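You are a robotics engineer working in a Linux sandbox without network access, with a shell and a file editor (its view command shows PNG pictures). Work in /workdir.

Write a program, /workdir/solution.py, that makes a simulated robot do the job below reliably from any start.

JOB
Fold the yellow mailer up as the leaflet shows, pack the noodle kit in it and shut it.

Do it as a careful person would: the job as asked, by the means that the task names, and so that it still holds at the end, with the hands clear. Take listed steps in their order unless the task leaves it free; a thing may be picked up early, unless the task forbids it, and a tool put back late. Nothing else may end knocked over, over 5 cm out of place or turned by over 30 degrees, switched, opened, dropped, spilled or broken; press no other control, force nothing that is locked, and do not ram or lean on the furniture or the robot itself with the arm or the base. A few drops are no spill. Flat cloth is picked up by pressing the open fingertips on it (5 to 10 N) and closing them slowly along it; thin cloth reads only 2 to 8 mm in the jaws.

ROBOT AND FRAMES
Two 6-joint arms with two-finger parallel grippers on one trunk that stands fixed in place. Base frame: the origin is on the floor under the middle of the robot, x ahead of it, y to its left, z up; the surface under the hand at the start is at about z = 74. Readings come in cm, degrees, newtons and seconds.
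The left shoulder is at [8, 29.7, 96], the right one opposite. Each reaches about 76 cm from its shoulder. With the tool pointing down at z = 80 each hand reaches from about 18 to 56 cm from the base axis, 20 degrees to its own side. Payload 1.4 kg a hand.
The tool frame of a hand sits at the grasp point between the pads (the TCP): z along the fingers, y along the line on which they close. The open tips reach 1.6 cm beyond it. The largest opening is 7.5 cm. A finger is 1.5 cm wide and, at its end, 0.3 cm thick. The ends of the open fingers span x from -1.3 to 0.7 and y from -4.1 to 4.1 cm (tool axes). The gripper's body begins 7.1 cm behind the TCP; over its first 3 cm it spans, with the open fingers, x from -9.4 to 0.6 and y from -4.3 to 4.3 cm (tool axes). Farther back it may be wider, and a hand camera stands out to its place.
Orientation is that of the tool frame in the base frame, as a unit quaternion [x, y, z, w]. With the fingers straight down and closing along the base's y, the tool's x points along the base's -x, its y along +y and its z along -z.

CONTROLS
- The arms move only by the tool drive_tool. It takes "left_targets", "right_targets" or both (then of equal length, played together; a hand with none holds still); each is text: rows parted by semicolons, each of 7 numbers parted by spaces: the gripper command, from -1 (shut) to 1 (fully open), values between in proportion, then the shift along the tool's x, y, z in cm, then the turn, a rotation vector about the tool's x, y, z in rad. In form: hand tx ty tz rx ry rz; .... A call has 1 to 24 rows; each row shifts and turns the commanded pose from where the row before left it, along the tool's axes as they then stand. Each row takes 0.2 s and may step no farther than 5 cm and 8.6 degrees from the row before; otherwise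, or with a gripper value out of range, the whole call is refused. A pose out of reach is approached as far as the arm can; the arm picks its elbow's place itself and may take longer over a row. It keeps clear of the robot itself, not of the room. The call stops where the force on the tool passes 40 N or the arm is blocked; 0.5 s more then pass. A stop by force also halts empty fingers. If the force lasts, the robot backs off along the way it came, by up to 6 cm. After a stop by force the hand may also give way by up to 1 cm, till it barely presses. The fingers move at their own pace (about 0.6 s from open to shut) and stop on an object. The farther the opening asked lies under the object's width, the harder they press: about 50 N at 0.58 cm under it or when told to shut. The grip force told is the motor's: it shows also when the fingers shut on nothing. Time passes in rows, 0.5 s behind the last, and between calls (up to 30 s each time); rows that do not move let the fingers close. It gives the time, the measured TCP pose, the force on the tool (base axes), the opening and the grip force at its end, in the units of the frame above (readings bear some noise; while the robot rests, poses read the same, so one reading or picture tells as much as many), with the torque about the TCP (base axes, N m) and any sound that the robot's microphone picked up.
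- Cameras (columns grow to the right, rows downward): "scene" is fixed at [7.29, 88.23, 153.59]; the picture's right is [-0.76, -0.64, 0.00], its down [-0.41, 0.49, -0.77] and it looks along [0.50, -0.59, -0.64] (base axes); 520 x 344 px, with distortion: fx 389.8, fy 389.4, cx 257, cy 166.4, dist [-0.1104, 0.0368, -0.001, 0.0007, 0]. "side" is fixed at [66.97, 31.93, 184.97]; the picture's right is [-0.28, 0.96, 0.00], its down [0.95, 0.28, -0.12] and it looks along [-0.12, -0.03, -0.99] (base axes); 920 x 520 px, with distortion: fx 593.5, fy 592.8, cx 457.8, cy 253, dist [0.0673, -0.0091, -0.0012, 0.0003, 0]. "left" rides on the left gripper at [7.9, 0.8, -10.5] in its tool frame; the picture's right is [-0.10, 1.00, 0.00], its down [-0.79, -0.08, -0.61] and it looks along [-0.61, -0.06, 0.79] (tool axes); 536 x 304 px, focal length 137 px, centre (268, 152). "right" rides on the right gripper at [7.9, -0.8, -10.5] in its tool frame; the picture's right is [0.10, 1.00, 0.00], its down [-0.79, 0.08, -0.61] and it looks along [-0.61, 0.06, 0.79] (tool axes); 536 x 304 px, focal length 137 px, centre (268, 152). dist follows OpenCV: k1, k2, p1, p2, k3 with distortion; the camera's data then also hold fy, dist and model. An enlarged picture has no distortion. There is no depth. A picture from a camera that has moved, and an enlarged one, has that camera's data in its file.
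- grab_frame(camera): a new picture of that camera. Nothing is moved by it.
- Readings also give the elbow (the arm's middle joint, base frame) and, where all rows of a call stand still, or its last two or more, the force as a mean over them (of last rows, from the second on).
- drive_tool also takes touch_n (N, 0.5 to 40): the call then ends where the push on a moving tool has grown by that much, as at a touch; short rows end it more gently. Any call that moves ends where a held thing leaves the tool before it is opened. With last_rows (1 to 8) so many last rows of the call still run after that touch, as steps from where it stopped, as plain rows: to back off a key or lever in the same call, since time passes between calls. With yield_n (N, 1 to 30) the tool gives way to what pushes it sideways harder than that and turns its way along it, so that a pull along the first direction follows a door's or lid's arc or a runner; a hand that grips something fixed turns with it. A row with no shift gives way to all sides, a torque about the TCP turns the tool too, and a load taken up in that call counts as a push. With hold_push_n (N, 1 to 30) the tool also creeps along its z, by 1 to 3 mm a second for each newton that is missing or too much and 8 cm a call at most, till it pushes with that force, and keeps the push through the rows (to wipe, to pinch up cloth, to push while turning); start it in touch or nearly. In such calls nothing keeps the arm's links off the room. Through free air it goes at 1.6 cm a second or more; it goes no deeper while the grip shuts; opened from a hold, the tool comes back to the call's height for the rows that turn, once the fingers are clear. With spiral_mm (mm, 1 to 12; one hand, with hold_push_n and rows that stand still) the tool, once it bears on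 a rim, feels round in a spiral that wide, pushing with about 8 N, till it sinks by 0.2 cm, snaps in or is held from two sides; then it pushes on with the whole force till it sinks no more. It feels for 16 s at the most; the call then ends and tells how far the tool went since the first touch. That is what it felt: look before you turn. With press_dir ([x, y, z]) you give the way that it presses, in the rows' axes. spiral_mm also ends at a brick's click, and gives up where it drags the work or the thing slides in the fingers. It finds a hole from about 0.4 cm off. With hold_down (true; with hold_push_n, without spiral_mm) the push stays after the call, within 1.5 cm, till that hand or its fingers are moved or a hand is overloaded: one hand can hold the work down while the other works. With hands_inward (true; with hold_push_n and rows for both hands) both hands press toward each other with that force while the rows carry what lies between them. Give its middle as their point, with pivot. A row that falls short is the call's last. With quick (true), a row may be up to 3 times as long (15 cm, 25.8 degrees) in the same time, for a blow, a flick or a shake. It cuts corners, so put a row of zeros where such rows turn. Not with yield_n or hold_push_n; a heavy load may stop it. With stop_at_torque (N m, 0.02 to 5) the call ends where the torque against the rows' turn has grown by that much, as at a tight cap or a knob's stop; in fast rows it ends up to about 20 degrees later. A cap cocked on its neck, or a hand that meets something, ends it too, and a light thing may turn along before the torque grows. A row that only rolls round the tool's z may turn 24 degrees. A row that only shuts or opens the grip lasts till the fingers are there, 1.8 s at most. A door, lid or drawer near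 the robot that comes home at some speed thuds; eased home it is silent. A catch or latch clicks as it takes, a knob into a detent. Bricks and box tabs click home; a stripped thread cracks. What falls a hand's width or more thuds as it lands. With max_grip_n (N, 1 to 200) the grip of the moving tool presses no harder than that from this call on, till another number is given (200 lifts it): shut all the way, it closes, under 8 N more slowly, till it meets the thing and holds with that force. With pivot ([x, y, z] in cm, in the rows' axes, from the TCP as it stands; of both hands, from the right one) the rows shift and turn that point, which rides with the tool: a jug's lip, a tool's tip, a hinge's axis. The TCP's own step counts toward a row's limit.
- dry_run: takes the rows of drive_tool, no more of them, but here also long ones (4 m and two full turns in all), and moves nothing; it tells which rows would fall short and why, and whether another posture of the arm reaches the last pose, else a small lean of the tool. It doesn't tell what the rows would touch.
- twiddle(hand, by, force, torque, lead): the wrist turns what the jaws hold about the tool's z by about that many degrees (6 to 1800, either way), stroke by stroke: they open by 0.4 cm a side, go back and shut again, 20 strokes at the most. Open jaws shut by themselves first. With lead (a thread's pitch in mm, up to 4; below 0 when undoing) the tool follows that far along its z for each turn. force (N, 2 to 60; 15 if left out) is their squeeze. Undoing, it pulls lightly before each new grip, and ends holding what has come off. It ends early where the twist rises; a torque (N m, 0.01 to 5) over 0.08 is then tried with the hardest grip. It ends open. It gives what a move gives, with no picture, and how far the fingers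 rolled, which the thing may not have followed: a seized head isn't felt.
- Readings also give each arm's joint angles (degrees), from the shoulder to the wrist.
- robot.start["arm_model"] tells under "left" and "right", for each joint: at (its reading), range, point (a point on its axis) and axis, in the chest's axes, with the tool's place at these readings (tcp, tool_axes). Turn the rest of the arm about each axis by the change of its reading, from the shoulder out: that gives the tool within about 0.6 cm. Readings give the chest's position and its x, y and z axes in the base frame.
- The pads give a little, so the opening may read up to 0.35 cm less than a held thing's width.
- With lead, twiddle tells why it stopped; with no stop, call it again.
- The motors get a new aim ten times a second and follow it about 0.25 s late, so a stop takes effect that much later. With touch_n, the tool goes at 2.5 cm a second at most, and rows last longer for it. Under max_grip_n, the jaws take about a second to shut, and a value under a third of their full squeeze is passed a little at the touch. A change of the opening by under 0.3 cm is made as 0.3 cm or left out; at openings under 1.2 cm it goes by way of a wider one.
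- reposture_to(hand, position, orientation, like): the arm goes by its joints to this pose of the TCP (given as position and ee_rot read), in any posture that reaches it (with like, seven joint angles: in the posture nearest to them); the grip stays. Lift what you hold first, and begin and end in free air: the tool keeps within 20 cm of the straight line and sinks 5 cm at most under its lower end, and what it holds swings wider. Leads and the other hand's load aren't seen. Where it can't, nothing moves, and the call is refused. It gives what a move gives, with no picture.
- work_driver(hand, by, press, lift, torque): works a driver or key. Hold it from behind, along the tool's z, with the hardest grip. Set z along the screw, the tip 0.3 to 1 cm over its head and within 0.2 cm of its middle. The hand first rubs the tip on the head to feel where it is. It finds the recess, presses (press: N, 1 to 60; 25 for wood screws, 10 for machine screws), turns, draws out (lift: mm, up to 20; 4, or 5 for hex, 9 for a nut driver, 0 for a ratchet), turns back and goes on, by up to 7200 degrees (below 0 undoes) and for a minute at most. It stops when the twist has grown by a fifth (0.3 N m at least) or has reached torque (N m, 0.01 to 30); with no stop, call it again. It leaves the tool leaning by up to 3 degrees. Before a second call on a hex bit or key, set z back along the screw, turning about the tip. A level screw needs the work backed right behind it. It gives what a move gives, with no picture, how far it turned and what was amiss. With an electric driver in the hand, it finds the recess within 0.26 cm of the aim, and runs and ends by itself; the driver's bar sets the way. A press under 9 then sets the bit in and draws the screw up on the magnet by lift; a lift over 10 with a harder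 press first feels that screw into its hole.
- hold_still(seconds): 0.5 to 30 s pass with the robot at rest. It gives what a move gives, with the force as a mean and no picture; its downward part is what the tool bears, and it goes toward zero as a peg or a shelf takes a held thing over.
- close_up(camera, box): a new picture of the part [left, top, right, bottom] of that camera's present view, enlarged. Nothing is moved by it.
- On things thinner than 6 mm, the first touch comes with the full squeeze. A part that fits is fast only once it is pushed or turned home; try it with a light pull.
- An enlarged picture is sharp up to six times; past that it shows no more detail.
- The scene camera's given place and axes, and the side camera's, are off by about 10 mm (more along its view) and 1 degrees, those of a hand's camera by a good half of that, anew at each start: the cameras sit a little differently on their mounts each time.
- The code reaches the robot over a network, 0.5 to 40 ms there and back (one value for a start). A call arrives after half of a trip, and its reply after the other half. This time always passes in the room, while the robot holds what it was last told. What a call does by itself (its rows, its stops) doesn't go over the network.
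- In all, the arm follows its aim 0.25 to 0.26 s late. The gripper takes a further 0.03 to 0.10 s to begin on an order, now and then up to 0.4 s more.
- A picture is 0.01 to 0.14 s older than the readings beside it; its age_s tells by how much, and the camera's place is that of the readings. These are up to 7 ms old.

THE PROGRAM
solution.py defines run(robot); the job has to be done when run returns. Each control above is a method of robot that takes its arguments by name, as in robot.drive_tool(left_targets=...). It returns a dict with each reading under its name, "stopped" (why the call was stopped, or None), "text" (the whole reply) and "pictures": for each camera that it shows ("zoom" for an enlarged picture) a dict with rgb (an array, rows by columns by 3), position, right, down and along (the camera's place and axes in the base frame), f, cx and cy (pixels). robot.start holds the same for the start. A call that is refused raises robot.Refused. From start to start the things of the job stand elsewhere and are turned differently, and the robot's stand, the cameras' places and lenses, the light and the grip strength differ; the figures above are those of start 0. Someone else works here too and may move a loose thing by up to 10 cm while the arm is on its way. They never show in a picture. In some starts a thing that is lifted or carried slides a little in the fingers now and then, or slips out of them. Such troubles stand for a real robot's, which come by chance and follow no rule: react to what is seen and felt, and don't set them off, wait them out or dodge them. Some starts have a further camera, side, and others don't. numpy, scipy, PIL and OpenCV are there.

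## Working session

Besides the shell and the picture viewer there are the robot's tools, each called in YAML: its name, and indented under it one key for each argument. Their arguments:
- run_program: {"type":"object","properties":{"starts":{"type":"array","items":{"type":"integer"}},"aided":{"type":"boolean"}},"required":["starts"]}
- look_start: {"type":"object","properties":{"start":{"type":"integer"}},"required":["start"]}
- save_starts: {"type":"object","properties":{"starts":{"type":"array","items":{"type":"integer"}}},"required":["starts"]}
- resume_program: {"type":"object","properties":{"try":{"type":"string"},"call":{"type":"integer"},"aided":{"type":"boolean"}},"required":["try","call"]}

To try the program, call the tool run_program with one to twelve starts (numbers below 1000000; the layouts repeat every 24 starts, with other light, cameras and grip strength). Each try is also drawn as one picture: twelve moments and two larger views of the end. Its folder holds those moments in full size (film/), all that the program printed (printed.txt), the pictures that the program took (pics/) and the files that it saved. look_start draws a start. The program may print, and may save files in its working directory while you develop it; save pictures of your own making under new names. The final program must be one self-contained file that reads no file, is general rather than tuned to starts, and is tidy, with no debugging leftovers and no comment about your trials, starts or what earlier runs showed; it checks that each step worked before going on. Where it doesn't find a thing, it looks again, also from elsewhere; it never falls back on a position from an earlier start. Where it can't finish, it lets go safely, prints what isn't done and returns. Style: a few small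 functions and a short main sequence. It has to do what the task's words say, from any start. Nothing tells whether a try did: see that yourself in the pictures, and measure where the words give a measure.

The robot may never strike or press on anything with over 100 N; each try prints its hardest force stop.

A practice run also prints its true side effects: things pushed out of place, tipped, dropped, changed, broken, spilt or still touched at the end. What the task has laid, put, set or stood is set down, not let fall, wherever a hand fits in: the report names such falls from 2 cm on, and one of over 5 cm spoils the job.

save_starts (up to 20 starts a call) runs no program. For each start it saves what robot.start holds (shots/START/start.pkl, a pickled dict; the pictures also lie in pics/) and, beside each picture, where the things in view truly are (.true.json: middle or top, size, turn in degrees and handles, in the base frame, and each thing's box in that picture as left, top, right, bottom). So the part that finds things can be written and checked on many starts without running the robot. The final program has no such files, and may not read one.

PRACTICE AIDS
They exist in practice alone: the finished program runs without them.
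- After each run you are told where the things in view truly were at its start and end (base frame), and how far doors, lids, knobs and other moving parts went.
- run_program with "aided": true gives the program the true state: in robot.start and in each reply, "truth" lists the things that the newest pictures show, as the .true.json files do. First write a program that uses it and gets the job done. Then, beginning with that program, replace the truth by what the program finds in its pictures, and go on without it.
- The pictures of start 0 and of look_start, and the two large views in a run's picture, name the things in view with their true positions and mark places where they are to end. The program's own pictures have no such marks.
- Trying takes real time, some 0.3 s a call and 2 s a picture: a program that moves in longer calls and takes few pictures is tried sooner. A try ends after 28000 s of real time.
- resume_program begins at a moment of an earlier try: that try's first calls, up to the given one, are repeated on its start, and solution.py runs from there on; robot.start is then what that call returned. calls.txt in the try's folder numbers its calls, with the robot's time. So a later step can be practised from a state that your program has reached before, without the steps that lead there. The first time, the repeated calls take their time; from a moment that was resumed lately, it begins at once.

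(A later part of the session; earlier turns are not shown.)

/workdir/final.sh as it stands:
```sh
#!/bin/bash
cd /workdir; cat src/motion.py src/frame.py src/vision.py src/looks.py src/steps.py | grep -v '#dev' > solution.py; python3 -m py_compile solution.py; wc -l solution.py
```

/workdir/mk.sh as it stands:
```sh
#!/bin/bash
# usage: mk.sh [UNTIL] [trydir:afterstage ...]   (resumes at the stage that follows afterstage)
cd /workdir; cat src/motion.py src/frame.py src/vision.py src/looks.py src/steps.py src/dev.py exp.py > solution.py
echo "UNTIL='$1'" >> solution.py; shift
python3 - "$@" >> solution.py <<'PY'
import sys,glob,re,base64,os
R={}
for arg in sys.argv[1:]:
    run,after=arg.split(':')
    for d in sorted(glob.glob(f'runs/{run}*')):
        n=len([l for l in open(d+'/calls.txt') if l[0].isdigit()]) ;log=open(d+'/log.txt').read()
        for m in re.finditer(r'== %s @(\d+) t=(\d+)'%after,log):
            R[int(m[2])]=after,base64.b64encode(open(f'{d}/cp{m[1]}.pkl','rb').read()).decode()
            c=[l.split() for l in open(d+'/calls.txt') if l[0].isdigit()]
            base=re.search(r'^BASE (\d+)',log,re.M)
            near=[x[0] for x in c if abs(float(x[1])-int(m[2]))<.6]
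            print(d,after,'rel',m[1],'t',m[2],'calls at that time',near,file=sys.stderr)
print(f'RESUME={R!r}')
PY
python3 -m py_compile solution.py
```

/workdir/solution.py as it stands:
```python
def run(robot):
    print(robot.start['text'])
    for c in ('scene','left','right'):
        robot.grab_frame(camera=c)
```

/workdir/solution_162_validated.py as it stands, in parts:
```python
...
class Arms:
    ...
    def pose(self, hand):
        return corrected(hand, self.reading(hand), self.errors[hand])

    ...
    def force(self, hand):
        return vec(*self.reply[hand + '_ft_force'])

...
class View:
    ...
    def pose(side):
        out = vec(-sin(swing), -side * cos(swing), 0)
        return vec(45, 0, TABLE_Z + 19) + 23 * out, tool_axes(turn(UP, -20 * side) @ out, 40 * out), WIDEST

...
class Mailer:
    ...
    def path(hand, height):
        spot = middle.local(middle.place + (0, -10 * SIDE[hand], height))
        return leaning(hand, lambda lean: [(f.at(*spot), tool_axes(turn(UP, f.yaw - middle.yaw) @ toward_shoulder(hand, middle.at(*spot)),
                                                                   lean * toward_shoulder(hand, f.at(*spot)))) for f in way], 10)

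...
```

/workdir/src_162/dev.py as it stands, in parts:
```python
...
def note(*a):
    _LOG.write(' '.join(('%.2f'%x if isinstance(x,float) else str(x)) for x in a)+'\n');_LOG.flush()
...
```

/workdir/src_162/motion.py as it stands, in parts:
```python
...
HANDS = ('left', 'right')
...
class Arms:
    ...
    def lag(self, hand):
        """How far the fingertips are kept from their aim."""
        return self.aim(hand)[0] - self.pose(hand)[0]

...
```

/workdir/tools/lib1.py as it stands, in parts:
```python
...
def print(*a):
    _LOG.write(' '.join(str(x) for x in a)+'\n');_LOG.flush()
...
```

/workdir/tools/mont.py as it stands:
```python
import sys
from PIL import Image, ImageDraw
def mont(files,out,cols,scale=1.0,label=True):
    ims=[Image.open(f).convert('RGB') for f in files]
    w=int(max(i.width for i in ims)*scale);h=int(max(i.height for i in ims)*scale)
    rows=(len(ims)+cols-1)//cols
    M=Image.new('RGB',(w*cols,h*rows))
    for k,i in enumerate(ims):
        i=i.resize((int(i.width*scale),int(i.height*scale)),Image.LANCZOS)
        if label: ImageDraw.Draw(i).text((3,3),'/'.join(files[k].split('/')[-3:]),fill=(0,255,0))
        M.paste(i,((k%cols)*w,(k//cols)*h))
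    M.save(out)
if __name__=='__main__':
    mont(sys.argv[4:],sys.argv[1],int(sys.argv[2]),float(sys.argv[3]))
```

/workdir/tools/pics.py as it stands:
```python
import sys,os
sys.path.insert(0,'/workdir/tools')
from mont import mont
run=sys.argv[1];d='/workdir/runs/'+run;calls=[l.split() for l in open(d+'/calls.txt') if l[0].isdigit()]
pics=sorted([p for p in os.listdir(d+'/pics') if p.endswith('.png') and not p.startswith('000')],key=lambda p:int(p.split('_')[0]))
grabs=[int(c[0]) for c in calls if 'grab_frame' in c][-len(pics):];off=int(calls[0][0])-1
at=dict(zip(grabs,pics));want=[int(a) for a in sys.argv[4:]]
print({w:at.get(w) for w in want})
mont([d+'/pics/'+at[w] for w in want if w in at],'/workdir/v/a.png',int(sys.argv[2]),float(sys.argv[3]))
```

resume_program:
  try: "162_start110"
  call: 117

```text
start 110: the program ran to its end; ended at 252 s after 3 calls; force stops 1, the hardest at 40 N; side effects: kit is still touched; picture: runs/163_start110/film.png
truly, at the start (base frame, cm): yellow mailer middle [46.1, 30.4, 74.1], turned -142.0 degrees; noodle kit middle [44.3, -13.4, 75.9], turned -52.0 degrees; yellow mailer inside top [46.4, 30.1, 74.2], turned -142.0 degrees; yellow mailer right front ear middle [29.8, 29.8, 74.1], turned to -0.0 degrees (shut 90.0, open 0.0); yellow mailer front wall middle [40.2, 38.1, 74.1], turned to 0.0 degrees (shut 90.0, open 0.0); yellow mailer right outer wall middle [35.3, 22.0, 74.1], turned to 0.0 degrees (shut 90.0, open 0.0); yellow mailer right wall top middle [32.6, 20.0, 74.1], turned to 0.0 degrees (shut 90.0, open 0.0); yellow mailer right inner wall middle [30.0, 18.0, 74.1], turned to 0.0 degrees (shut 90.0, open 0.0); yellow mailer left front ear middle [50.8, 46.1, 74.1], turned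 to -0.0 degrees (shut 90.0, open 0.0); yellow mailer right back ear middle [41.4, 14.7, 74.1], turned to 0.0 degrees (shut 90.0, open 0.0); yellow mailer left outer wall middle [57.0, 38.8, 74.1], turned to 0.0 degrees (shut 90.0, open 0.0); yellow mailer back wall middle [52.1, 22.7, 74.1], turned to -0.0 degrees (shut 90.0, open 0.0); yellow mailer left wall top middle [59.6, 40.8, 74.1], turned to 0.0 degrees (shut 90.0, open 0.0); yellow mailer left inner wall middle [62.2, 42.8, 74.1], turned to 0.0 degrees (shut 90.0, open 0.0); yellow mailer left back ear middle [62.5, 31.0, 74.1], turned to 0.0 degrees (shut 90.0, open 0.0); yellow mailer right lid wing middle [48.5, 7.6, 74.1], turned to 0.0 degrees (shut 90.0, open 0.0)
truly, at the end (base frame, cm): yellow mailer middle [40.3, 7.8, 74.1], turned -116.0 degrees; noodle kit middle [66.2, -25.2, 75.9], turned 4.0 degrees; yellow mailer inside top [40.7, 7.6, 74.2], turned -116.0 degrees; yellow mailer right back ear middle [43.1, -8.4, 74.1], turned to 0.1 degrees (shut 90.0, open 0.0); yellow mailer front wall middle [31.6, 12.0, 74.1], turned to 0.3 degrees (shut 90.0, open 0.0); yellow mailer right outer wall middle [34.4, -4.6, 74.1], turned to 0.2 degrees (shut 90.0, open 0.0); yellow mailer left outer wall middle [46.3, 20.1, 74.1], turned to 0.1 degrees (shut 90.0, open 0.0); yellow mailer left front ear middle [37.5, 23.9, 74.1], turned to 0.0 degrees (shut 90.0, open 0.0); yellow mailer back wall middle [49.1, 3.5, 74.1], turned to -0.0 degrees (shut 90.0, open 0.0); yellow mailer right lid wing middle [52.7, -11.6, 74.1], turned to 0.4 degrees (shut 90.0, open 0.0); yellow mailer right wall top middle [32.9, -7.6, 74.1], turned to -0.1 degrees (shut 90.0, open 0.0); yellow mailer left wall top middle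 [47.7, 23.1, 74.1], turned to -0.0 degrees (shut 90.0, open 0.0); yellow mailer right inner wall middle [31.5, -10.5, 74.1], turned to -0.1 degrees (shut 90.0, open 0.0); yellow mailer lid middle [57.7, -0.6, 74.1], turned to -0.0 degrees (shut 90.0, open 0.0); yellow mailer left back ear middle [54.7, 15.6, 74.1], turned to 0.2 degrees (shut 90.0, open 0.0); yellow mailer left inner wall middle [49.1, 26.1, 74.1], turned to 0.0 degrees (shut 90.0, open 0.0)
truly, parts that move: yellow mailer right front ear turns from 90 (shut) to 0 (open) degrees: -0 at the start, -0 to -0 on the way, 0 at the end; yellow mailer front wall turns from 90 (shut) to 0 (open) degrees: 0 at the start, 0 to 0.3 on the way, 0.3 at the end; yellow mailer right outer wall turns from 90 (shut) to 0 (open) degrees: 0 at the start, 0 to 0.2 on the way, 0.2 at the end; yellow mailer right wall top turns from 90 (shut) to 0 (open) degrees: 0 at the start, -0.1 to 0 on the way, -0.1 at the end; yellow mailer right inner wall turns from 90 (shut) to 0 (open) degrees: 0 at the start, -0.1 to 0 on the way, -0.1 at the end; yellow mailer left front ear turns from 90 (shut) to 0 (open) degrees: -0 at the start, -0 to -0 on the way, 0 at the end; yellow mailer right back ear turns from 90 (shut) to 0 (open) degrees: 0 at the start, 0 to 0.1 on the way, 0.1 at the end; yellow mailer left outer wall turns from 90 (shut) to 0 (open) degrees: 0 at the start, 0 to 0.1 on the way, 0.1 at the end
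time: 252.2
left_position: [38.96, 13.57, 75.79]
left_ee_rot: [-0.035, 0.993, 0.012, 0.11]
left_ft_force: [1.4, -0.2, 2.2]
left_torque: [0.02, 0.0, 0.02]
left_gripper_width: 0.02
left_grip_force: 0.1
left_joint angles: [26.3, 36.2, 0.0, 110.1, 23.1, 97.2, 29.8]
left_elbow: [21.79, 22.2, 117.32]
right_position: [43.72, -4.34, 76.62]
right_ee_rot: [-0.499, 0.848, 0.039, 0.176]
right_ft_force: [-0.8, -0.6, -0.1]
right_torque: [0.02, 0.01, -0.01]
right_gripper_width: 0.0
right_grip_force: 18.4
right_joint angles: [35.6, 43.7, 0.0, 95.3, 20.4, 87.5, -24.9]
right_elbow: [22.4, -18.19, 115.09]
left joints allow a turn about the tool's z of: [150.0, -90.0]
right joints allow a turn about the tool's z of: [150.0, -90.0]
chest position: [0.03, -0.01, 95.99]
chest axes: [[1.0, 0.0, 0.0], [0.0, 1.0, 0.0], [0.0, 0.0, 1.0]]
stops so far: 1, the hardest at 40 N
stopped in row 19 (left hand): the force on the tool passed its limit at 40 N (the readings are from after the stop); the commanded pose is now the measured one
```

```bash
cd /workdir; cp solution_162_validated.py solution.py; ls runs/163_start110/pics; python3 - <<'E'
import sys,glob
sys.path.insert(0,'tools')
from mont import mont
p=sorted(glob.glob('runs/163_start110/pics/*.png'))
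mont(p[-3:],'/workdir/v/a.png',2,1.6)
E
```

```text
144_scene.json
144_scene.png
145_left.json
145_left.png
146_right.json
146_right.png
```

View /workdir/v/a.png

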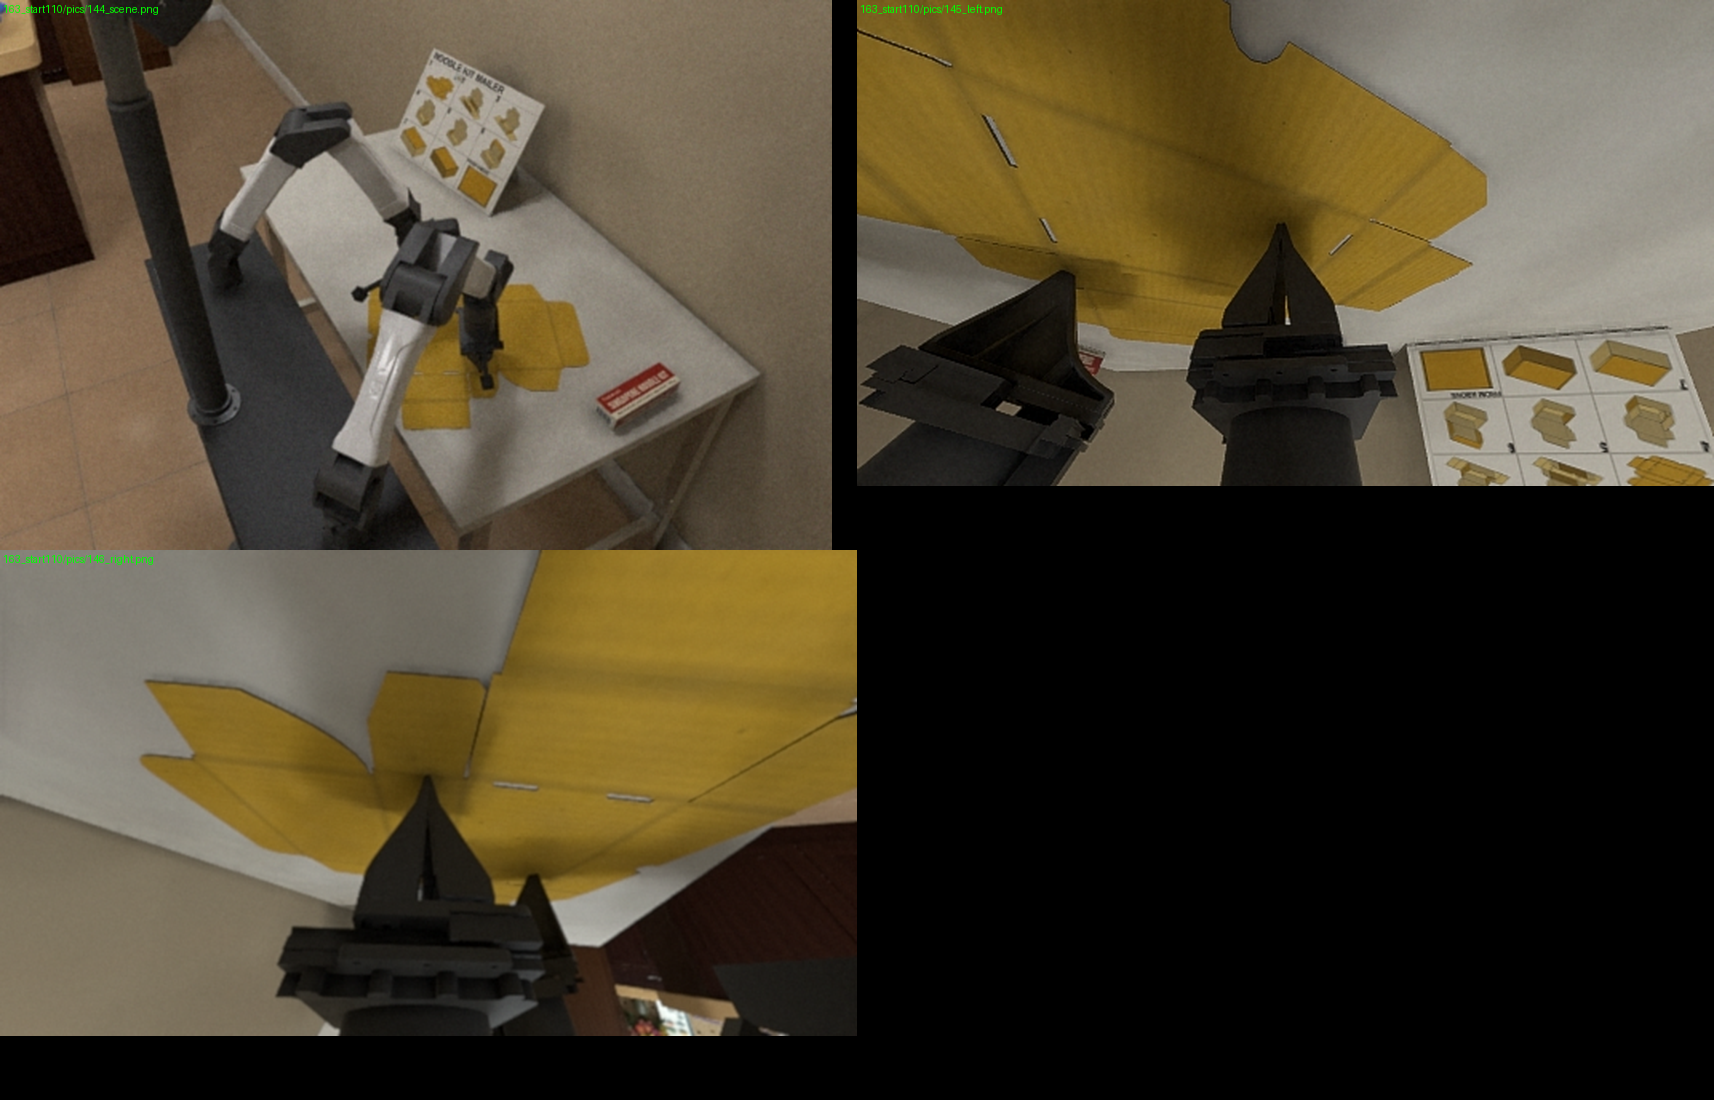

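```bash
cd /workdir; python3 - <<'E'
import os
d='runs/162_start103'
calls=[l.split() for l in open(d+'/calls.txt') if l[0].isdigit()]
pics=sorted([p for p in os.listdir(d+'/pics') if p.endswith('.png') and not p.startswith('000')],key=lambda p:int(p.split('_')[0]))
g=[c for c in calls if 'grab_frame' in c]
print([(c[0],c[1],p.split('_')[1][0]) for c,p in zip(g,pics) if 440<int(c[0])<575])
E
```

```text
[('446', '913.1', 's'), ('447', '913.2', 'l'), ('448', '913.2', 'r'), ('450', '919.9', 'r'), ('452', '924.6', 'r'), ('457', '941.0', 'r'), ('459', '945.6', 'r'), ('461', '952.4', 'r'), ('463', '957.0', 'r'), ('477', '985.6', 'r'), ('479', '990.2', 'r'), ('485', '1009.2', 's'), ('486', '1009.2', 'l'), ('488', '1011.9', 'r'), ('489', '1012.4', 's'), ('490', '1012.4', 'l'), ('492', '1016.5', 'r'), ('493', '1016.8', 's'), ('494', '1016.8', 'l'), ('496', '1018.7', 'r'), ('503', '1037.2', 's'), ('504', '1037.3', 'l'), ('505', '1037.3', 'r'), ('507', '1043.0', 'r'), ('509', '1046.7', 'r'), ('511', '1051.0', 's'), ('512', '1051.1', 'l'), ('513', '1051.1', 'r'), ('515', '1056.9', 'r'), ('517', '1060.6', 'r'), ('520', '1068.9', 'r'), ('522', '1073.5', 'r'), ('523', '1074.8', 's'), ('524', '1074.8', 'l'), ('526', '1083.0', 'r'), ('528', '1087.5', 'r'), ('530', '1092.1', 'r'), ('532', '1096.7', 'r'), ('538', '1113.7', 's'), ('539', '1113.7', 'l'), ('541', '1116.0', 'r'), ('542', '1116.3', 's'), ('543', '1116.4', 'l'), ('545', '1120.7', 'r'), ('546', '1121.1', 's'), ('547', '1121.2', 'l'), ('549', '1123.1', 'r'), ('551', '1126.5', 'r'), ('555', '1135.9', 's'), ('556', '1136.0', 'l'), ('557', '1136.0', 'r'), ('559', '1141.9', 'r'), ('561', '1146.8', 's'), ('562', '1146.8', 'l'), ('563', '1146.9', 'r'), ('565', '1152.6', 'r'), ('573', '1181.2', 's'), ('574', '1181.2', 'l')]
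```

```bash
cd /workdir; python3 tools/pics.py 162_start103 4 0.75 450 452 457 459 461 463 477 479 485 488 492 496 503 507 509 515 517 520 522 523 526 528 530 532 541 545 549 551 559 565
```

```text
{450: '492_right.png', 452: '494_right.png', 457: '499_right.png', 459: '501_right.png', 461: '503_right.png', 463: '505_right.png', 477: '520_right.png', 479: '522_right.png', 485: '528_scene.png', 488: '531_right.png', 492: '535_right.png', 496: '539_right.png', 503: '546_scene.png', 507: '550_right.png', 509: '552_right.png', 515: '558_right.png', 517: '560_right.png', 520: '563_right.png', 522: '565_right.png', 523: '566_scene.png', 526: '569_right.png', 528: '571_right.png', 530: '573_right.png', 532: '575_right.png', 541: '584_right.png', 545: '588_right.png', 549: '592_right.png', 551: '594_right.png', 559: '602_right.png', 565: '608_right.png'}
```

View /workdir/v/a.png

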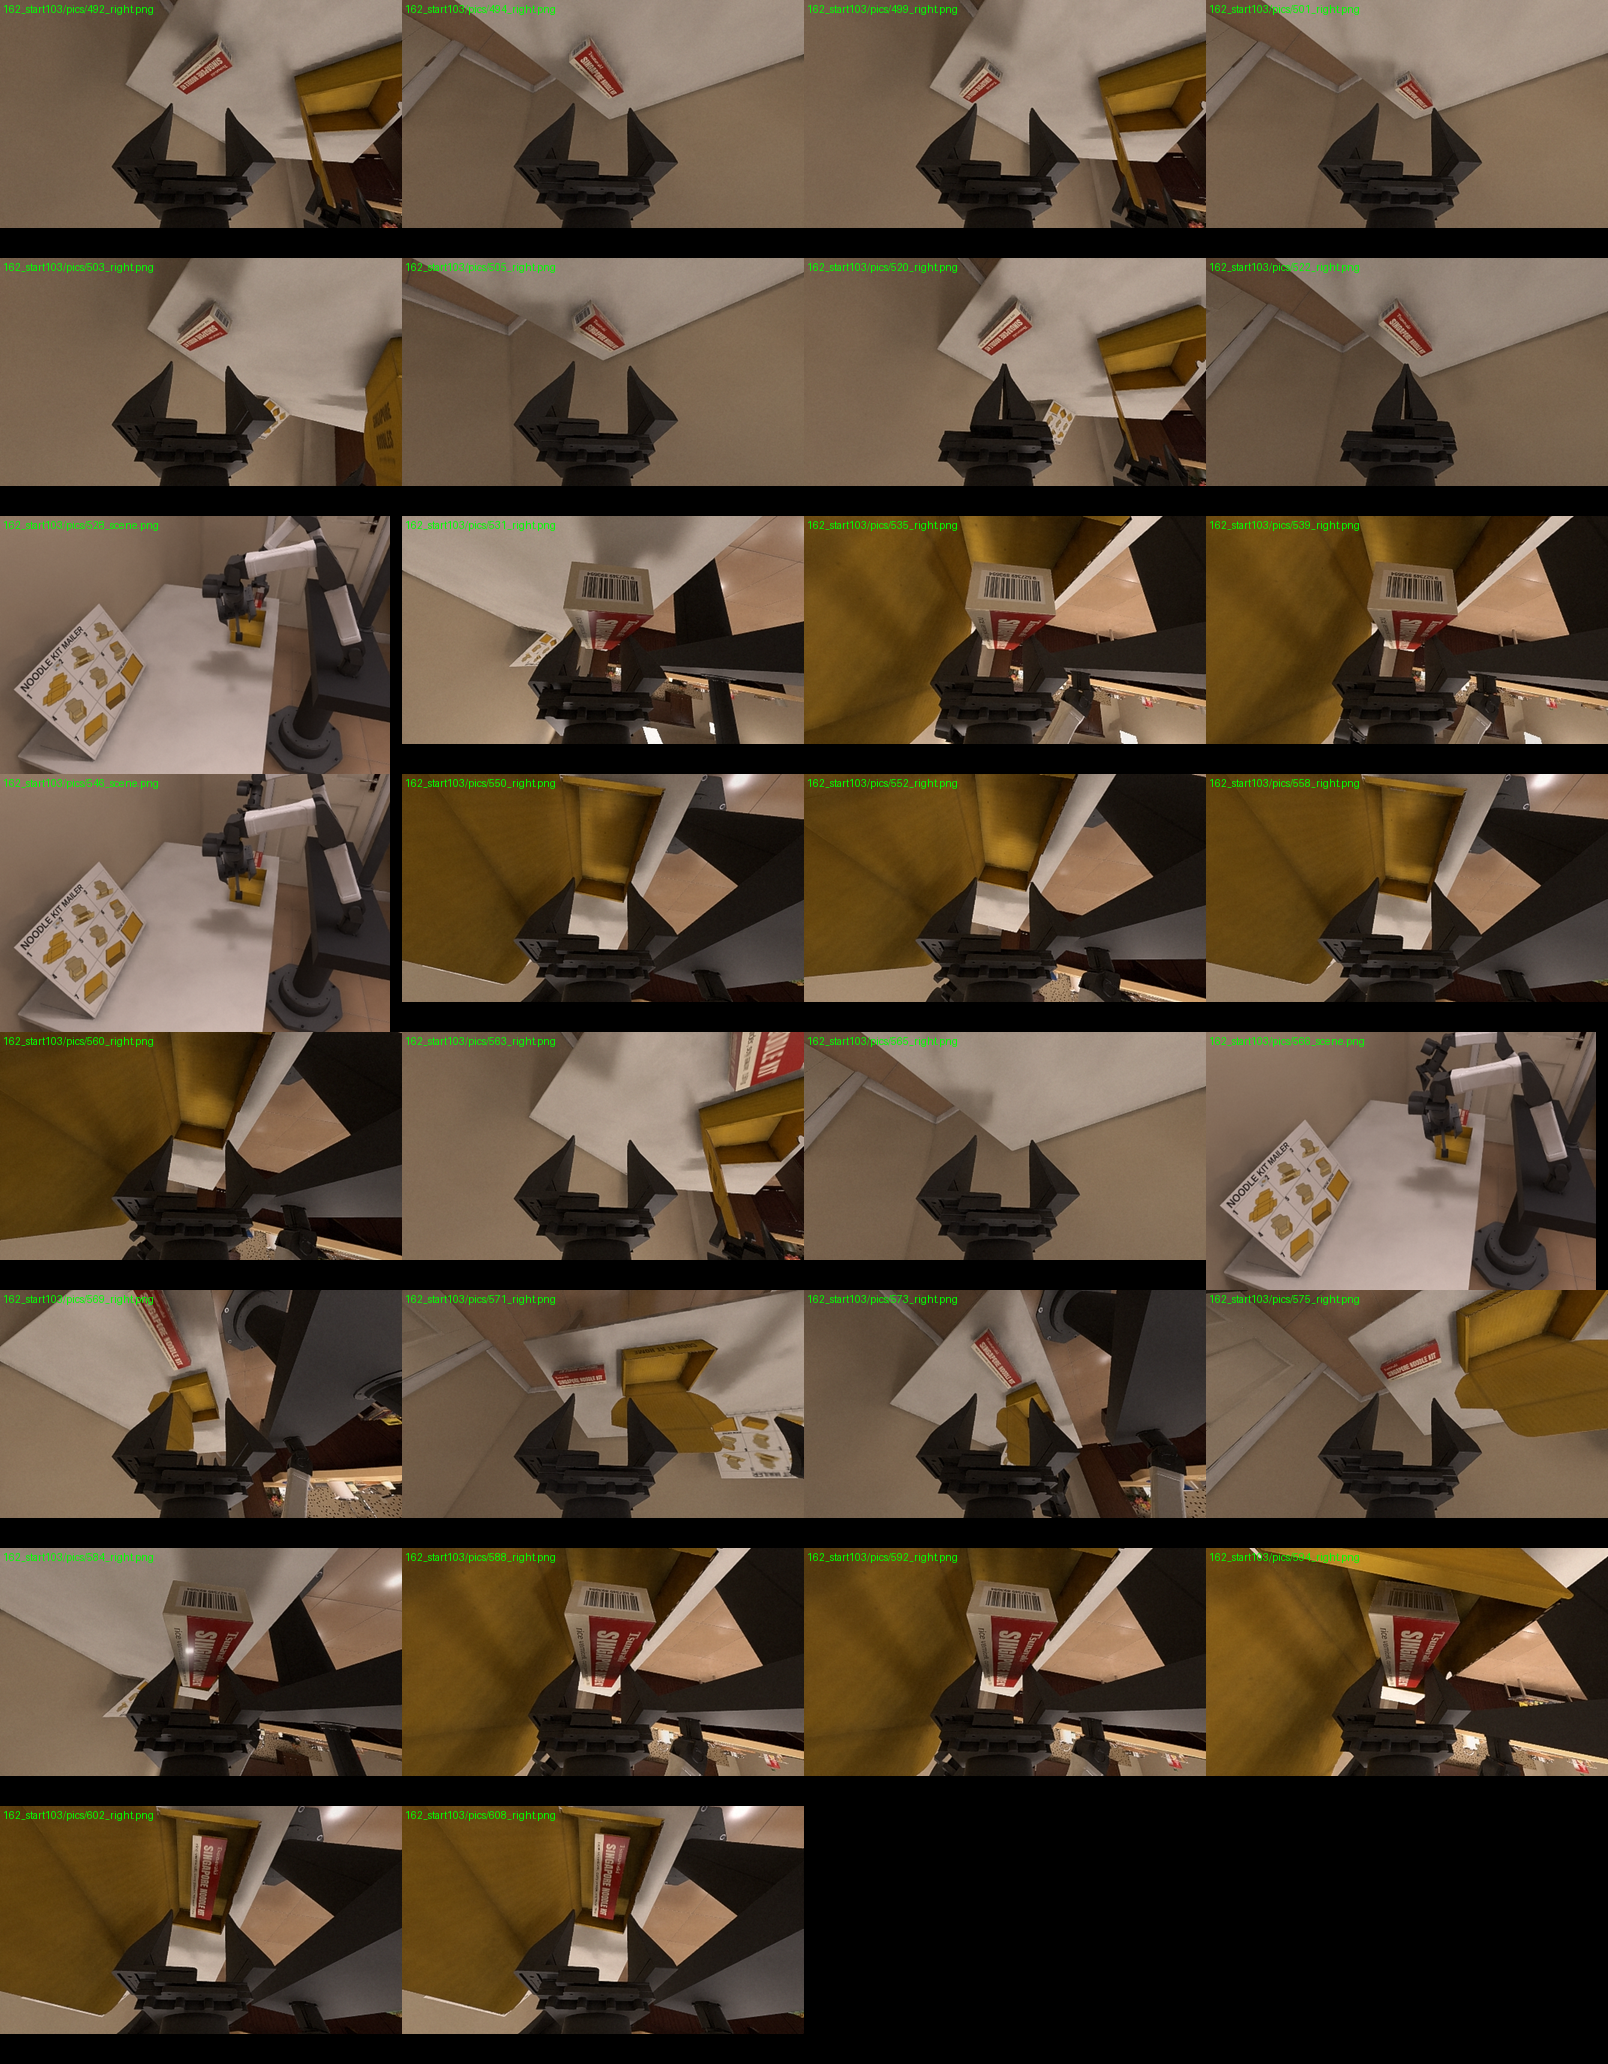

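```bash
cd /workdir; cat > exp.py <<'E'
TRIES=0
_drag=drag_blank
def drag_blank(arms,start,goal):
    note('DRAG from (%.1f %.1f %.0f) to (%.1f %.1f %.0f)'%(*start.place[:2],start.yaw,*goal.place[:2],goal.yaw))
    mb=arms.move_both
    def logged(paths,*a,**k):
        try: mb(paths,*a,**k)
        finally: note('    ',*['%s%s lag%s F%s'%(h[0],arms.pose(h)[0].round(1),arms.lag(h).round(1),arms.force(h).round(0)) for h in HANDS])
    arms.move_both=logged
    try: _drag(arms,start,goal)
    finally: del arms.move_both
E
./mk.sh raise
```

```text
(no output)
```

run_program:
  starts: [110]
  aided: true

```text
start 110: the program ran to its end; ended at 431 s after 235 calls; force stops 0; side effects: none; picture: runs/164_start110/film.png
truly, at the start (base frame, cm): yellow mailer middle [46.1, 30.4, 74.1], turned -142.0 degrees; noodle kit middle [44.3, -13.4, 75.9], turned -52.0 degrees; yellow mailer inside top [46.4, 30.1, 74.2], turned -142.0 degrees; yellow mailer right front ear middle [29.8, 29.8, 74.1], turned to -0.0 degrees (shut 90.0, open 0.0); yellow mailer front wall middle [40.2, 38.1, 74.1], turned to 0.0 degrees (shut 90.0, open 0.0); yellow mailer right outer wall middle [35.3, 22.0, 74.1], turned to 0.0 degrees (shut 90.0, open 0.0); yellow mailer right wall top middle [32.6, 20.0, 74.1], turned to 0.0 degrees (shut 90.0, open 0.0); yellow mailer right inner wall middle [30.0, 18.0, 74.1], turned to 0.0 degrees (shut 90.0, open 0.0); yellow mailer left front ear middle [50.8, 46.1, 74.1], turned to -0.0 degrees (shut 90.0, open 0.0); yellow mailer right back ear middle [41.4, 14.7, 74.1], turned to 0.0 degrees (shut 90.0, open 0.0); yellow mailer left outer wall middle [57.0, 38.8, 74.1], turned to 0.0 degrees (shut 90.0, open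 0.0); yellow mailer back wall middle [52.1, 22.7, 74.1], turned to -0.0 degrees (shut 90.0, open 0.0); yellow mailer left wall top middle [59.6, 40.8, 74.1], turned to 0.0 degrees (shut 90.0, open 0.0); yellow mailer left inner wall middle [62.2, 42.8, 74.1], turned to 0.0 degrees (shut 90.0, open 0.0); yellow mailer left back ear middle [62.5, 31.0, 74.1], turned to 0.0 degrees (shut 90.0, open 0.0); yellow mailer right lid wing middle [48.5, 7.6, 74.1], turned to 0.0 degrees (shut 90.0, open 0.0)
truly, at the end (base frame, cm): yellow mailer middle [41.8, 1.0, 75.6], turned -3.0 degrees; noodle kit middle [65.1, -25.3, 75.9], turned 3.0 degrees; yellow mailer inside top [41.8, 1.5, 75.6], turned -3.0 degrees; yellow mailer lid middle [42.7, 20.1, 74.1], turned to -0.7 degrees (shut 90.0, open 0.0); yellow mailer tuck flap middle [43.1, 29.4, 74.1], turned to 0.0 degrees (shut 90.0, open 0.0); yellow mailer front wall middle [41.4, -7.7, 79.1], turned to 28.3 degrees (shut 90.0, open 0.0); yellow mailer right lid wing middle [54.8, 19.8, 74.2], turned to 0.4 degrees (shut 90.0, open 0.0); yellow mailer back wall middle [42.2, 10.6, 74.1], turned to 13.5 degrees (shut 90.0, open 0.0); yellow mailer right front ear middle [54.7, -8.2, 79.0], turned to 0.2 degrees (shut 90.0, open 0.0); yellow mailer left lid wing middle [30.6, 20.9, 74.2], turned to 0.5 degrees (shut 90.0, open 0.0); yellow mailer right back ear middle [55.5, 9.8, 74.1], turned to 0.2 degrees (shut 90.0, open 0.0); yellow mailer left front ear middle [28.1, -7.0, 79.0], turned to 0.1 degrees (shut 90.0, open 0.0); yellow mailer left back ear middle [28.9, 11.0, 74.1], turned to 0.2 degrees (shut 90.0, open 0.0); yellow mailer right outer wall middle [55.5, 0.4, 75.6], turned to 0.2 degrees (shut 90.0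, open 0.0); yellow mailer right wall top middle [58.8, 0.3, 75.6], turned to 0.1 degrees (shut 90.0, open 0.0); yellow mailer left outer wall middle [28.1, 1.7, 75.6], turned to 0.2 degrees (shut 90.0, open 0.0)
truly, parts that move: yellow mailer right front ear turns from 90 (shut) to 0 (open) degrees: -0 at the start, -0 to 0.3 on the way, 0.2 at the end; yellow mailer front wall turns from 90 (shut) to 0 (open) degrees: 0 at the start, 0 to 62.8 on the way, 28.3 at the end; yellow mailer right outer wall turns from 90 (shut) to 0 (open) degrees: 0 at the start, 0 to 0.5 on the way, 0.2 at the end; yellow mailer right wall top turns from 90 (shut) to 0 (open) degrees: 0 at the start, -0.1 to 0.2 on the way, 0.1 at the end; yellow mailer right inner wall turns from 90 (shut) to 0 (open) degrees: 0 at the start, -0.1 to 0.1 on the way, 0.1 at the end; yellow mailer left front ear turns from 90 (shut) to 0 (open) degrees: -0 at the start, -0 to 0.1 on the way, 0.1 at the end; yellow mailer right back ear turns from 90 (shut) to 0 (open) degrees: 0 at the start, -0.1 to 0.3 on the way, 0.2 at the end; yellow mailer left outer wall turns from 90 (shut) to 0 (open) degrees: 0 at the start, 0 to 0.5 on the way, 0.2 at the end
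```

```bash
cd /workdir; sed -n '/== aside/,$p' runs/164_start110/log.txt | awk '/DRAG/{print;n=0;next} /^     /{a[++n]=$0;next} {if(n){for(i=n-5;i<n;i++)print a[i];n=0};print}' | cut -c1-170
```

```text
== aside @74 t=170
#79 LOOK 0.89 (46.0 30.7 218) err(-0.1 0.3 -0.4)
drag to [41.  22.2] -142
DRAG from (46.0 30.7 218) to (41.0 22.2 218)
     l[46.1 40.5 75. ] lag[-0.1  0.2 -0. ] F[1. 1. 1.] r[45.9 20.5 75.1] lag[ 0.1  0.2 -0.1] F[-1. -1.  2.]
     l[46.1 40.5 74.7] lag[-0.1  0.2 -0. ] F[-0. -0.  1.] r[46.  20.7 75. ] lag[-0.   0.  -0.3] F[-1. -2.  0.]
     l[46.2 40.6 74.5] lag[-0.1  0.1 -0.1] F[-1. -1.  0.] r[46.1 20.9 74.9] lag[-0.1 -0.2 -0.5] F[-2. -3.  4.]
     l[46.1 40.6 74.3] lag[-0.1  0.1 -0.2] F[ 0. -0.  2.] r[46.4 21.1 74.9] lag[-0.3 -0.4 -0.8] F[-1.  0.  3.]
     l[46.1 40.6 74.2] lag[-0.1  0.1 -0.4] F[-3. -1. 10.] r[46.6 21.5 74.9] lag[-0.6 -0.8 -1.1] F[-2. -2.  5.]
touch 0.22 0.86


     l[42.5 33.5 74.3] lag[-1.9 -1.3 -0.5] F[3. 3. 7.] r[41.1 12.5 74.8] lag[-1.2 -1.6 -1.5] F[1. 2. 7.]
     l[41.3 32.1 74.3] lag[-2.2 -1.2 -0.4] F[3. 3. 7.] r[41.1 12.3 74.8] lag[-1.3 -1.7 -1.6] F[1. 1. 8.]
     l[41.3 32.1 74.3] lag[-2.4 -1.1 -0.5] F[3. 2. 7.] r[41.  12.2 74.7] lag[-1.3 -1.6 -1.5] F[0. 1. 7.]
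#91 dragged: M(45.6 29.9 -140 0)  | l(2.1 -4.5 0.3) lag(2.5 -0.9 -0.4) F(-6 2 7) | r(14.9 10.6 0.8) lag(2.1 0.4 -1.5) F(0 -1 7)





#97 LOOK 0.88 (45.5 30.1 220) err(-0.1 0.2 -0.4)
drag to [41.   21.22] -140
DRAG from (45.5 30.1 220) to (41.0 21.2 220)
     l[45.6 40.2 76.1] lag[-0.  -0.1 -0.1] F[-1.  0. -0.] r[45.4 20.1 76. ] lag[ 0.1  0.1 -0. ] F[-1. -2.  1.]
     l[45.6 40.2 75.2] lag[-0.1 -0.  -0.2] F[ 1. -0.  1.] r[45.4 20.1 75.1] lag[ 0.2  0.1 -0.1] F[-1.  0. -1.]
     l[45.6 40.1 74.9] lag[-0.   0.  -0.2] F[-1. -1.  0.] r[45.4 20.1 74.9] lag[ 0.1  0.  -0.2] F[0. 0. 1.]
     l[45.5 40.1 74.6] lag[ 0.   0.  -0.2] F[-0. -0.  1.] r[45.5 20.2 74.9] lag[ 0.  -0.  -0.5] F[-3. -1.  3.]
     l[45.5 40.1 74.3] lag[ 0.   0.1 -0.2] F[-2. -1.  3.] r[45.7 20.4 74.8] lag[-0.2 -0.3 -0.7] F[-1. -1.  4.]
touch 0.23 0.83


     l[41.8 31.9 74.3] lag[-1.2 -0.7 -0.4] F[ 2.  2. 10.] r[41.1 11.8 74.8] lag[-1.1 -1.7 -1.4] F[1. 3. 4.]
     l[41.5 31.5 74.2] lag[-1.6 -1.  -0.3] F[ 2.  3. 10.] r[41.  11.3 74.7] lag[-1.2 -1.8 -1.4] F[0. 4. 4.]
     l[41.4 31.5 74.3] lag[-2.  -1.3 -0.4] F[3. 3. 9.] r[41.  11.2 74.7] lag[-1.2 -1.8 -1.3] F[1. 2. 6.]
#108 dragged: M(41.9 22.0 -142 0)  | l(-5.2 -7.7 0.2) lag(2.5 -0.3 -0.4) F(-5 -1 7) | r(7.4 8.0 0.7) lag(2.0 0.6 -1.3) F(-1 -1 6)





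#114 LOOK 0.90 (41.8 22.2 218) err(-0.1 0.2 0.3)
drag to [41.  1.] -97
DRAG from (41.8 22.2 218) to (41.0 1.0 263)
     l[45.7 31.4 76.2] lag[-0.1  0.1 -0.2] F[ 0. -1.  1.] r[37.8 13.  76.2] lag[ 0.2 -0.  -0.2] F[ 0. -0.  1.]
     l[45.7 31.4 75.1] lag[-0.1  0.1 -0.1] F[ 0.  1. -0.] r[37.7 13.  75.2] lag[ 0.2 -0.  -0.2] F[0. 1. 1.]
     l[45.6 31.4 74.9] lag[-0.   0.1 -0.2] F[-1. -1.  1.] r[37.8 12.9 74.8] lag[ 0.2  0.1 -0.1] F[0. 0. 1.]
     l[45.6 31.4 74.6] lag[-0.   0.1 -0.2] F[-0.  0.  0.] r[37.8 13.  74.6] lag[ 0.1  0.  -0.2] F[-1. -1.  0.]
     l[45.6 31.4 74.3] lag[-0.   0.1 -0.2] F[-0. -1.  2.] r[37.8 12.9 74.5] lag[ 0.2  0.1 -0.4] F[1. 0. 6.]
touch 0.24 0.51


     l[38.4 11.9 74.3] lag[-1.6 -1.3 -0.5] F[ 3.  6. 15.] r[44.4 -6.9 74.2] lag[-0.3 -1.6 -0.3] F[-2.  4. 10.]
     l[37.6 10.  74.3] lag[-2.  -1.  -0.5] F[ 3.  5. 14.] r[44.9 -8.5 74.2] lag[-0.3 -1.4 -0.3] F[0. 4. 6.]
     l[37.5 10.  74.3] lag[-2.4 -0.7 -0.5] F[ 5.  4. 17.] r[44.8 -8.4 74.2] lag[-0.3 -1.2 -0.3] F[-0.  4.  6.]
#125 dragged: M(39.9 5.0 -112 0)  | l(-3.7 -4.1 0.3) lag(1.4 -2.3 -0.5) F(-5 3 16) | r(10.6 9.6 0.2) lag(1.0 0.1 -0.3) F(-0 -3 5)





#131 LOOK 0.87 (39.8 5.0 249) err(-0.1 0.0 0.5)
drag to [41.  1.] -66
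DRAG from (39.8 5.0 249) to (41.0 1.0 294)
     l[43.6 14.3 76.2] lag[ 0.  -0.  -0.2] F[0. 0. 1.] r[36.1 -4.1 76.1] lag[-0.1 -0.1 -0.1] F[-1. -0.  1.]
     l[43.6 14.3 75.2] lag[-0.  -0.  -0.2] F[1. 0. 0.] r[36.  -4.2 75. ] lag[-0.  0.  0.] F[-0.  0.  0.]
     l[43.6 14.3 74.9] lag[-0.   0.  -0.2] F[ 0. -1.  1.] r[35.9 -4.2 74.7] lag[ 0.  0. -0.] F[-0.  0.  0.]
     l[43.6 14.3 74.5] lag[ 0.   0.  -0.1] F[-1.  1.  0.] r[35.9 -4.2 74.5] lag[ 0.1 -0.  -0.1] F[1. 0. 1.]
     l[43.6 14.3 74.4] lag[ 0.  -0.  -0.3] F[-1. -1.  4.] r[35.9 -4.2 74.2] lag[ 0.   0.  -0.1] F[-1. -1.  2.]
touch 0.39 0.17


     l[38.9 10.9 74.4] lag[-2.  -0.4 -0.4] F[ 4.  2. 10.] r[42.  -8.5 74. ] lag[ 2.3  0.1 -0.4] F[-5.  1. 10.]
     l[37.3  9.8 74.4] lag[-2.2  0.  -0.4] F[4. 2. 5.] r[44.6 -8.7 74. ] lag[ 2.5  0.6 -0.4] F[-6. -1. 10.]
     l[37.2  9.9 74.4] lag[-2.2  0.4 -0.4] F[5. 0. 8.] r[44.7 -8.6 74. ] lag[ 2.7  1.  -0.4] F[-6. -2. 11.]
#142 dragged: M(40.7 1.5 -80 0)  | l(-8.9 -2.1 0.4) lag(-1.1 -2.0 -0.4) F(3 4 6) | r(10.5 2.6 0.0) lag(-0.7 2.6 -0.4) F(1 -5 9) w0.02





#147 LOOK 0.84 (40.6 1.6 280) err(-0.1 0.0 0.0)
drag to [41.  1.] -35
DRAG from (40.6 1.6 280) to (41.0 1.0 325)
     l[44.4 10.8 76.1] lag[ 0.   0.1 -0.1] F[0. 0. 1.] r[36.9 -7.6 76.1] lag[-0.   0.  -0.1] F[ 1. -0.  1.]
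     l[44.5 10.8 75. ] lag[-0.   0.1 -0. ] F[-0.  1.  0.] r[36.7 -7.7 75.1] lag[ 0.1  0.1 -0.1] F[-1. -1.  1.]
     l[44.5 10.8 74.8] lag[-0.1  0.1 -0.1] F[-0. -0.  1.] r[36.8 -7.7 74.8] lag[ 0.   0.1 -0.1] F[-1.  0.  1.]
     l[44.5 10.8 74.5] lag[-0.   0.1 -0.1] F[0. 1. 0.] r[36.8 -7.7 74.5] lag[ 0.   0.1 -0.1] F[-0. -0.  1.]
     l[44.5 10.8 74.4] lag[-0.   0.1 -0.3] F[-1.  1.  4.] r[36.8 -7.6 74.3] lag[-0.   0.  -0.2] F[-0.  0.  0.]
touch 0.40 0.19


     l[38.8 10.3 74.4] lag[-2.   0.3 -0.4] F[5. 1. 8.] r[42.  -9.2 74. ] lag[ 2.4  0.8 -0.4] F[-5. -2.  8.]
     l[37.3 10.  74.4] lag[-2.1  0.5 -0.4] F[ 4. -1.  8.] r[44.7 -8.5 74. ] lag[ 2.5  1.  -0.4] F[-7. -1.  9.]
     l[37.2 10.  74.4] lag[-2.2  0.8 -0.4] F[ 4. -1.  8.] r[45.  -8.3 74. ] lag[ 2.3  1.1 -0.4] F[-6. -2.  8.]
#158 dragged: M(41.3 1.2 -57 0)  | l(-9.7 1.3 0.4) lag(-2.0 -1.2 -0.4) F(4 2 7) | r(10.0 -2.0 0.0) lag(0.2 2.4 -0.4) F(-2 -3 10) w0.02





#163 LOOK 0.85 (41.3 1.4 303) err(-0.0 0.2 -0.0)
drag to [41.  1.] -12
DRAG from (41.3 1.4 303) to (41.0 1.0 348)
     l[45.1 10.5 76.2] lag[ 0.   0.1 -0.2] F[-0.  1.  1.] r[37.4 -7.8 76. ] lag[0.1 0.  0. ] F[-0.  1. -0.]
     l[45.  10.6 75.2] lag[ 0.1  0.  -0.2] F[ 1. -1.  1.] r[37.3 -7.9 75. ] lag[ 0.1  0.1 -0. ] F[ 0. -0.  0.]
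     l[45.  10.6 74.9] lag[ 0.1  0.  -0.2] F[-1.  0.  1.] r[37.2 -7.9 74.7] lag[ 0.2  0.  -0. ] F[-1.  0.  1.]
     l[45.  10.6 74.5] lag[ 0.   0.  -0.1] F[-1.  1.  0.] r[37.3 -7.9 74.5] lag[ 0.1  0.1 -0.1] F[-0. -1.  0.]
     l[45.  10.6 74.4] lag[ 0.1  0.  -0.3] F[0. 0. 4.] r[37.3 -7.9 74.2] lag[ 0.2  0.  -0.1] F[0. 0. 3.]
touch 0.35 0.13


     l[38.9 10.4 74.4] lag[-2.1  0.1 -0.4] F[ 4.  2. 10.] r[42.6 -9.1 74. ] lag[ 1.7  0.7 -0.4] F[-4. -0. 11.]
     l[37.4 10.  74.4] lag[-2.3  0.4 -0.4] F[ 4.  2. 10.] r[44.6 -8.5 74. ] lag[ 2.   1.  -0.4] F[-6. -1. 10.]
     l[37.4 10.  74.4] lag[-2.6  0.6 -0.4] F[ 5.  0. 10.] r[44.6 -8.5 74. ] lag[ 2.2  1.2 -0.4] F[-5. -2. 10.]
#174 dragged: M(41.2 0.9 -16 0)  | l(-6.3 7.7 0.4) lag(-2.8 -0.0 -0.5) F(4 1 8) | r(6.0 -7.8 -0.0) lag(1.8 1.8 -0.4) F(-4 -3 8)





#179 LOOK 0.89 (41.1 1.1 344) err(-0.1 0.2 -0.1)
drag to [41.  1.] 5
DRAG from (41.1 1.1 344) to (41.0 1.0 365)
     l[42.9 10.9 76.2] lag[-0.   0.1 -0.2] F[-0. -0.  1.] r[39.2 -8.8 76.1] lag[ 0.1  0.1 -0.1] F[ 0. -0.  0.]
     l[42.9 10.9 75.1] lag[ 0.   0.  -0.1] F[-0. -1.  0.] r[39.2 -8.9 75. ] lag[ 0.1  0.1 -0. ] F[-1.  1.  0.]
     l[43.  10.9 74.8] lag[-0.   0.  -0.1] F[ 0. -0. -0.] r[39.2 -8.8 74.8] lag[ 0.   0.1 -0.1] F[ 0. -0.  1.]
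     l[42.9 10.9 74.4] lag[-0.  0. -0.] F[-0.  1.  1.] r[39.2 -8.8 74.5] lag[ 0.   0.1 -0.1] F[-0. -0.  1.]
     l[42.9 10.9 74.4] lag[-0.   0.  -0.3] F[-0. -2.  9.] r[39.1 -8.8 74.2] lag[ 0.1  0.1 -0.1] F[-1. -1.  3.]
touch 0.38 0.12


     l[41.6 10.6 74.4] lag[-2.8  0.5 -0.4] F[ 2. -0.  8.] r[39.7 -9.2 74. ] lag[ 2.7  0.2 -0.4] F[-5. -1. 12.]
     l[39.  10.6 74.4] lag[-2.6  0.7 -0.5] F[ 4. -1.  7.] r[42.7 -9.2 74. ] lag[ 2.8  0.5 -0.4] F[-8. -0. 10.]
     l[39.  10.7 74.4] lag[-2.5  0.8 -0.4] F[ 3. -1.  7.] r[42.9 -9.1 74. ] lag[ 2.7  0.8 -0.4] F[-7. -2.  9.]
#190 dragged: M(41.4 0.9 -3 0)  | l(-2.9 9.7 0.4) lag(-2.4 0.8 -0.4) F(3 -0 7) | r(2.1 -9.8 0.0) lag(2.5 1.1 -0.4) F(-6 -3 8)





#195 LOOK 0.89 (41.3 1.1 357) err(-0.1 0.2 -0.4)
touch left 0.39
#213 pried 45 3 2.5 table -0.12: M(41.4 2.4 -3 41) ba=41 fr=13  | r(2.9 -9.0 13.4) lag(0.0 2.8 -0.1) F(1 -7 6)
#218 under: M(41.3 0.9 -3 13) ba=13 fr=1  | r(3.4 -9.6 1.3) lag(0.1 -0.0 -0.1) F(-1 0 1)
touch left 0.68
#228 swept: M(41.8 0.9 -3 0) fr=63  | r(3.0 -8.4 3.1) lag(-0.0 0.6 1.0) F(1 -5 -1)
#235 LOOK 0.81 (41.7 1.0 357) err(-0.1 -0.0 0.1) ba=14/14 fr=24/28
== raise @235 t=431
```

```bash
cd /workdir; echo 'TRIES=0' > exp.py; ./final.sh; cmp solution.py solution_162_validated.py && cmp solution.py runs/162_start101/solution.py && echo same
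```

```text
1414 solution.py
same
```

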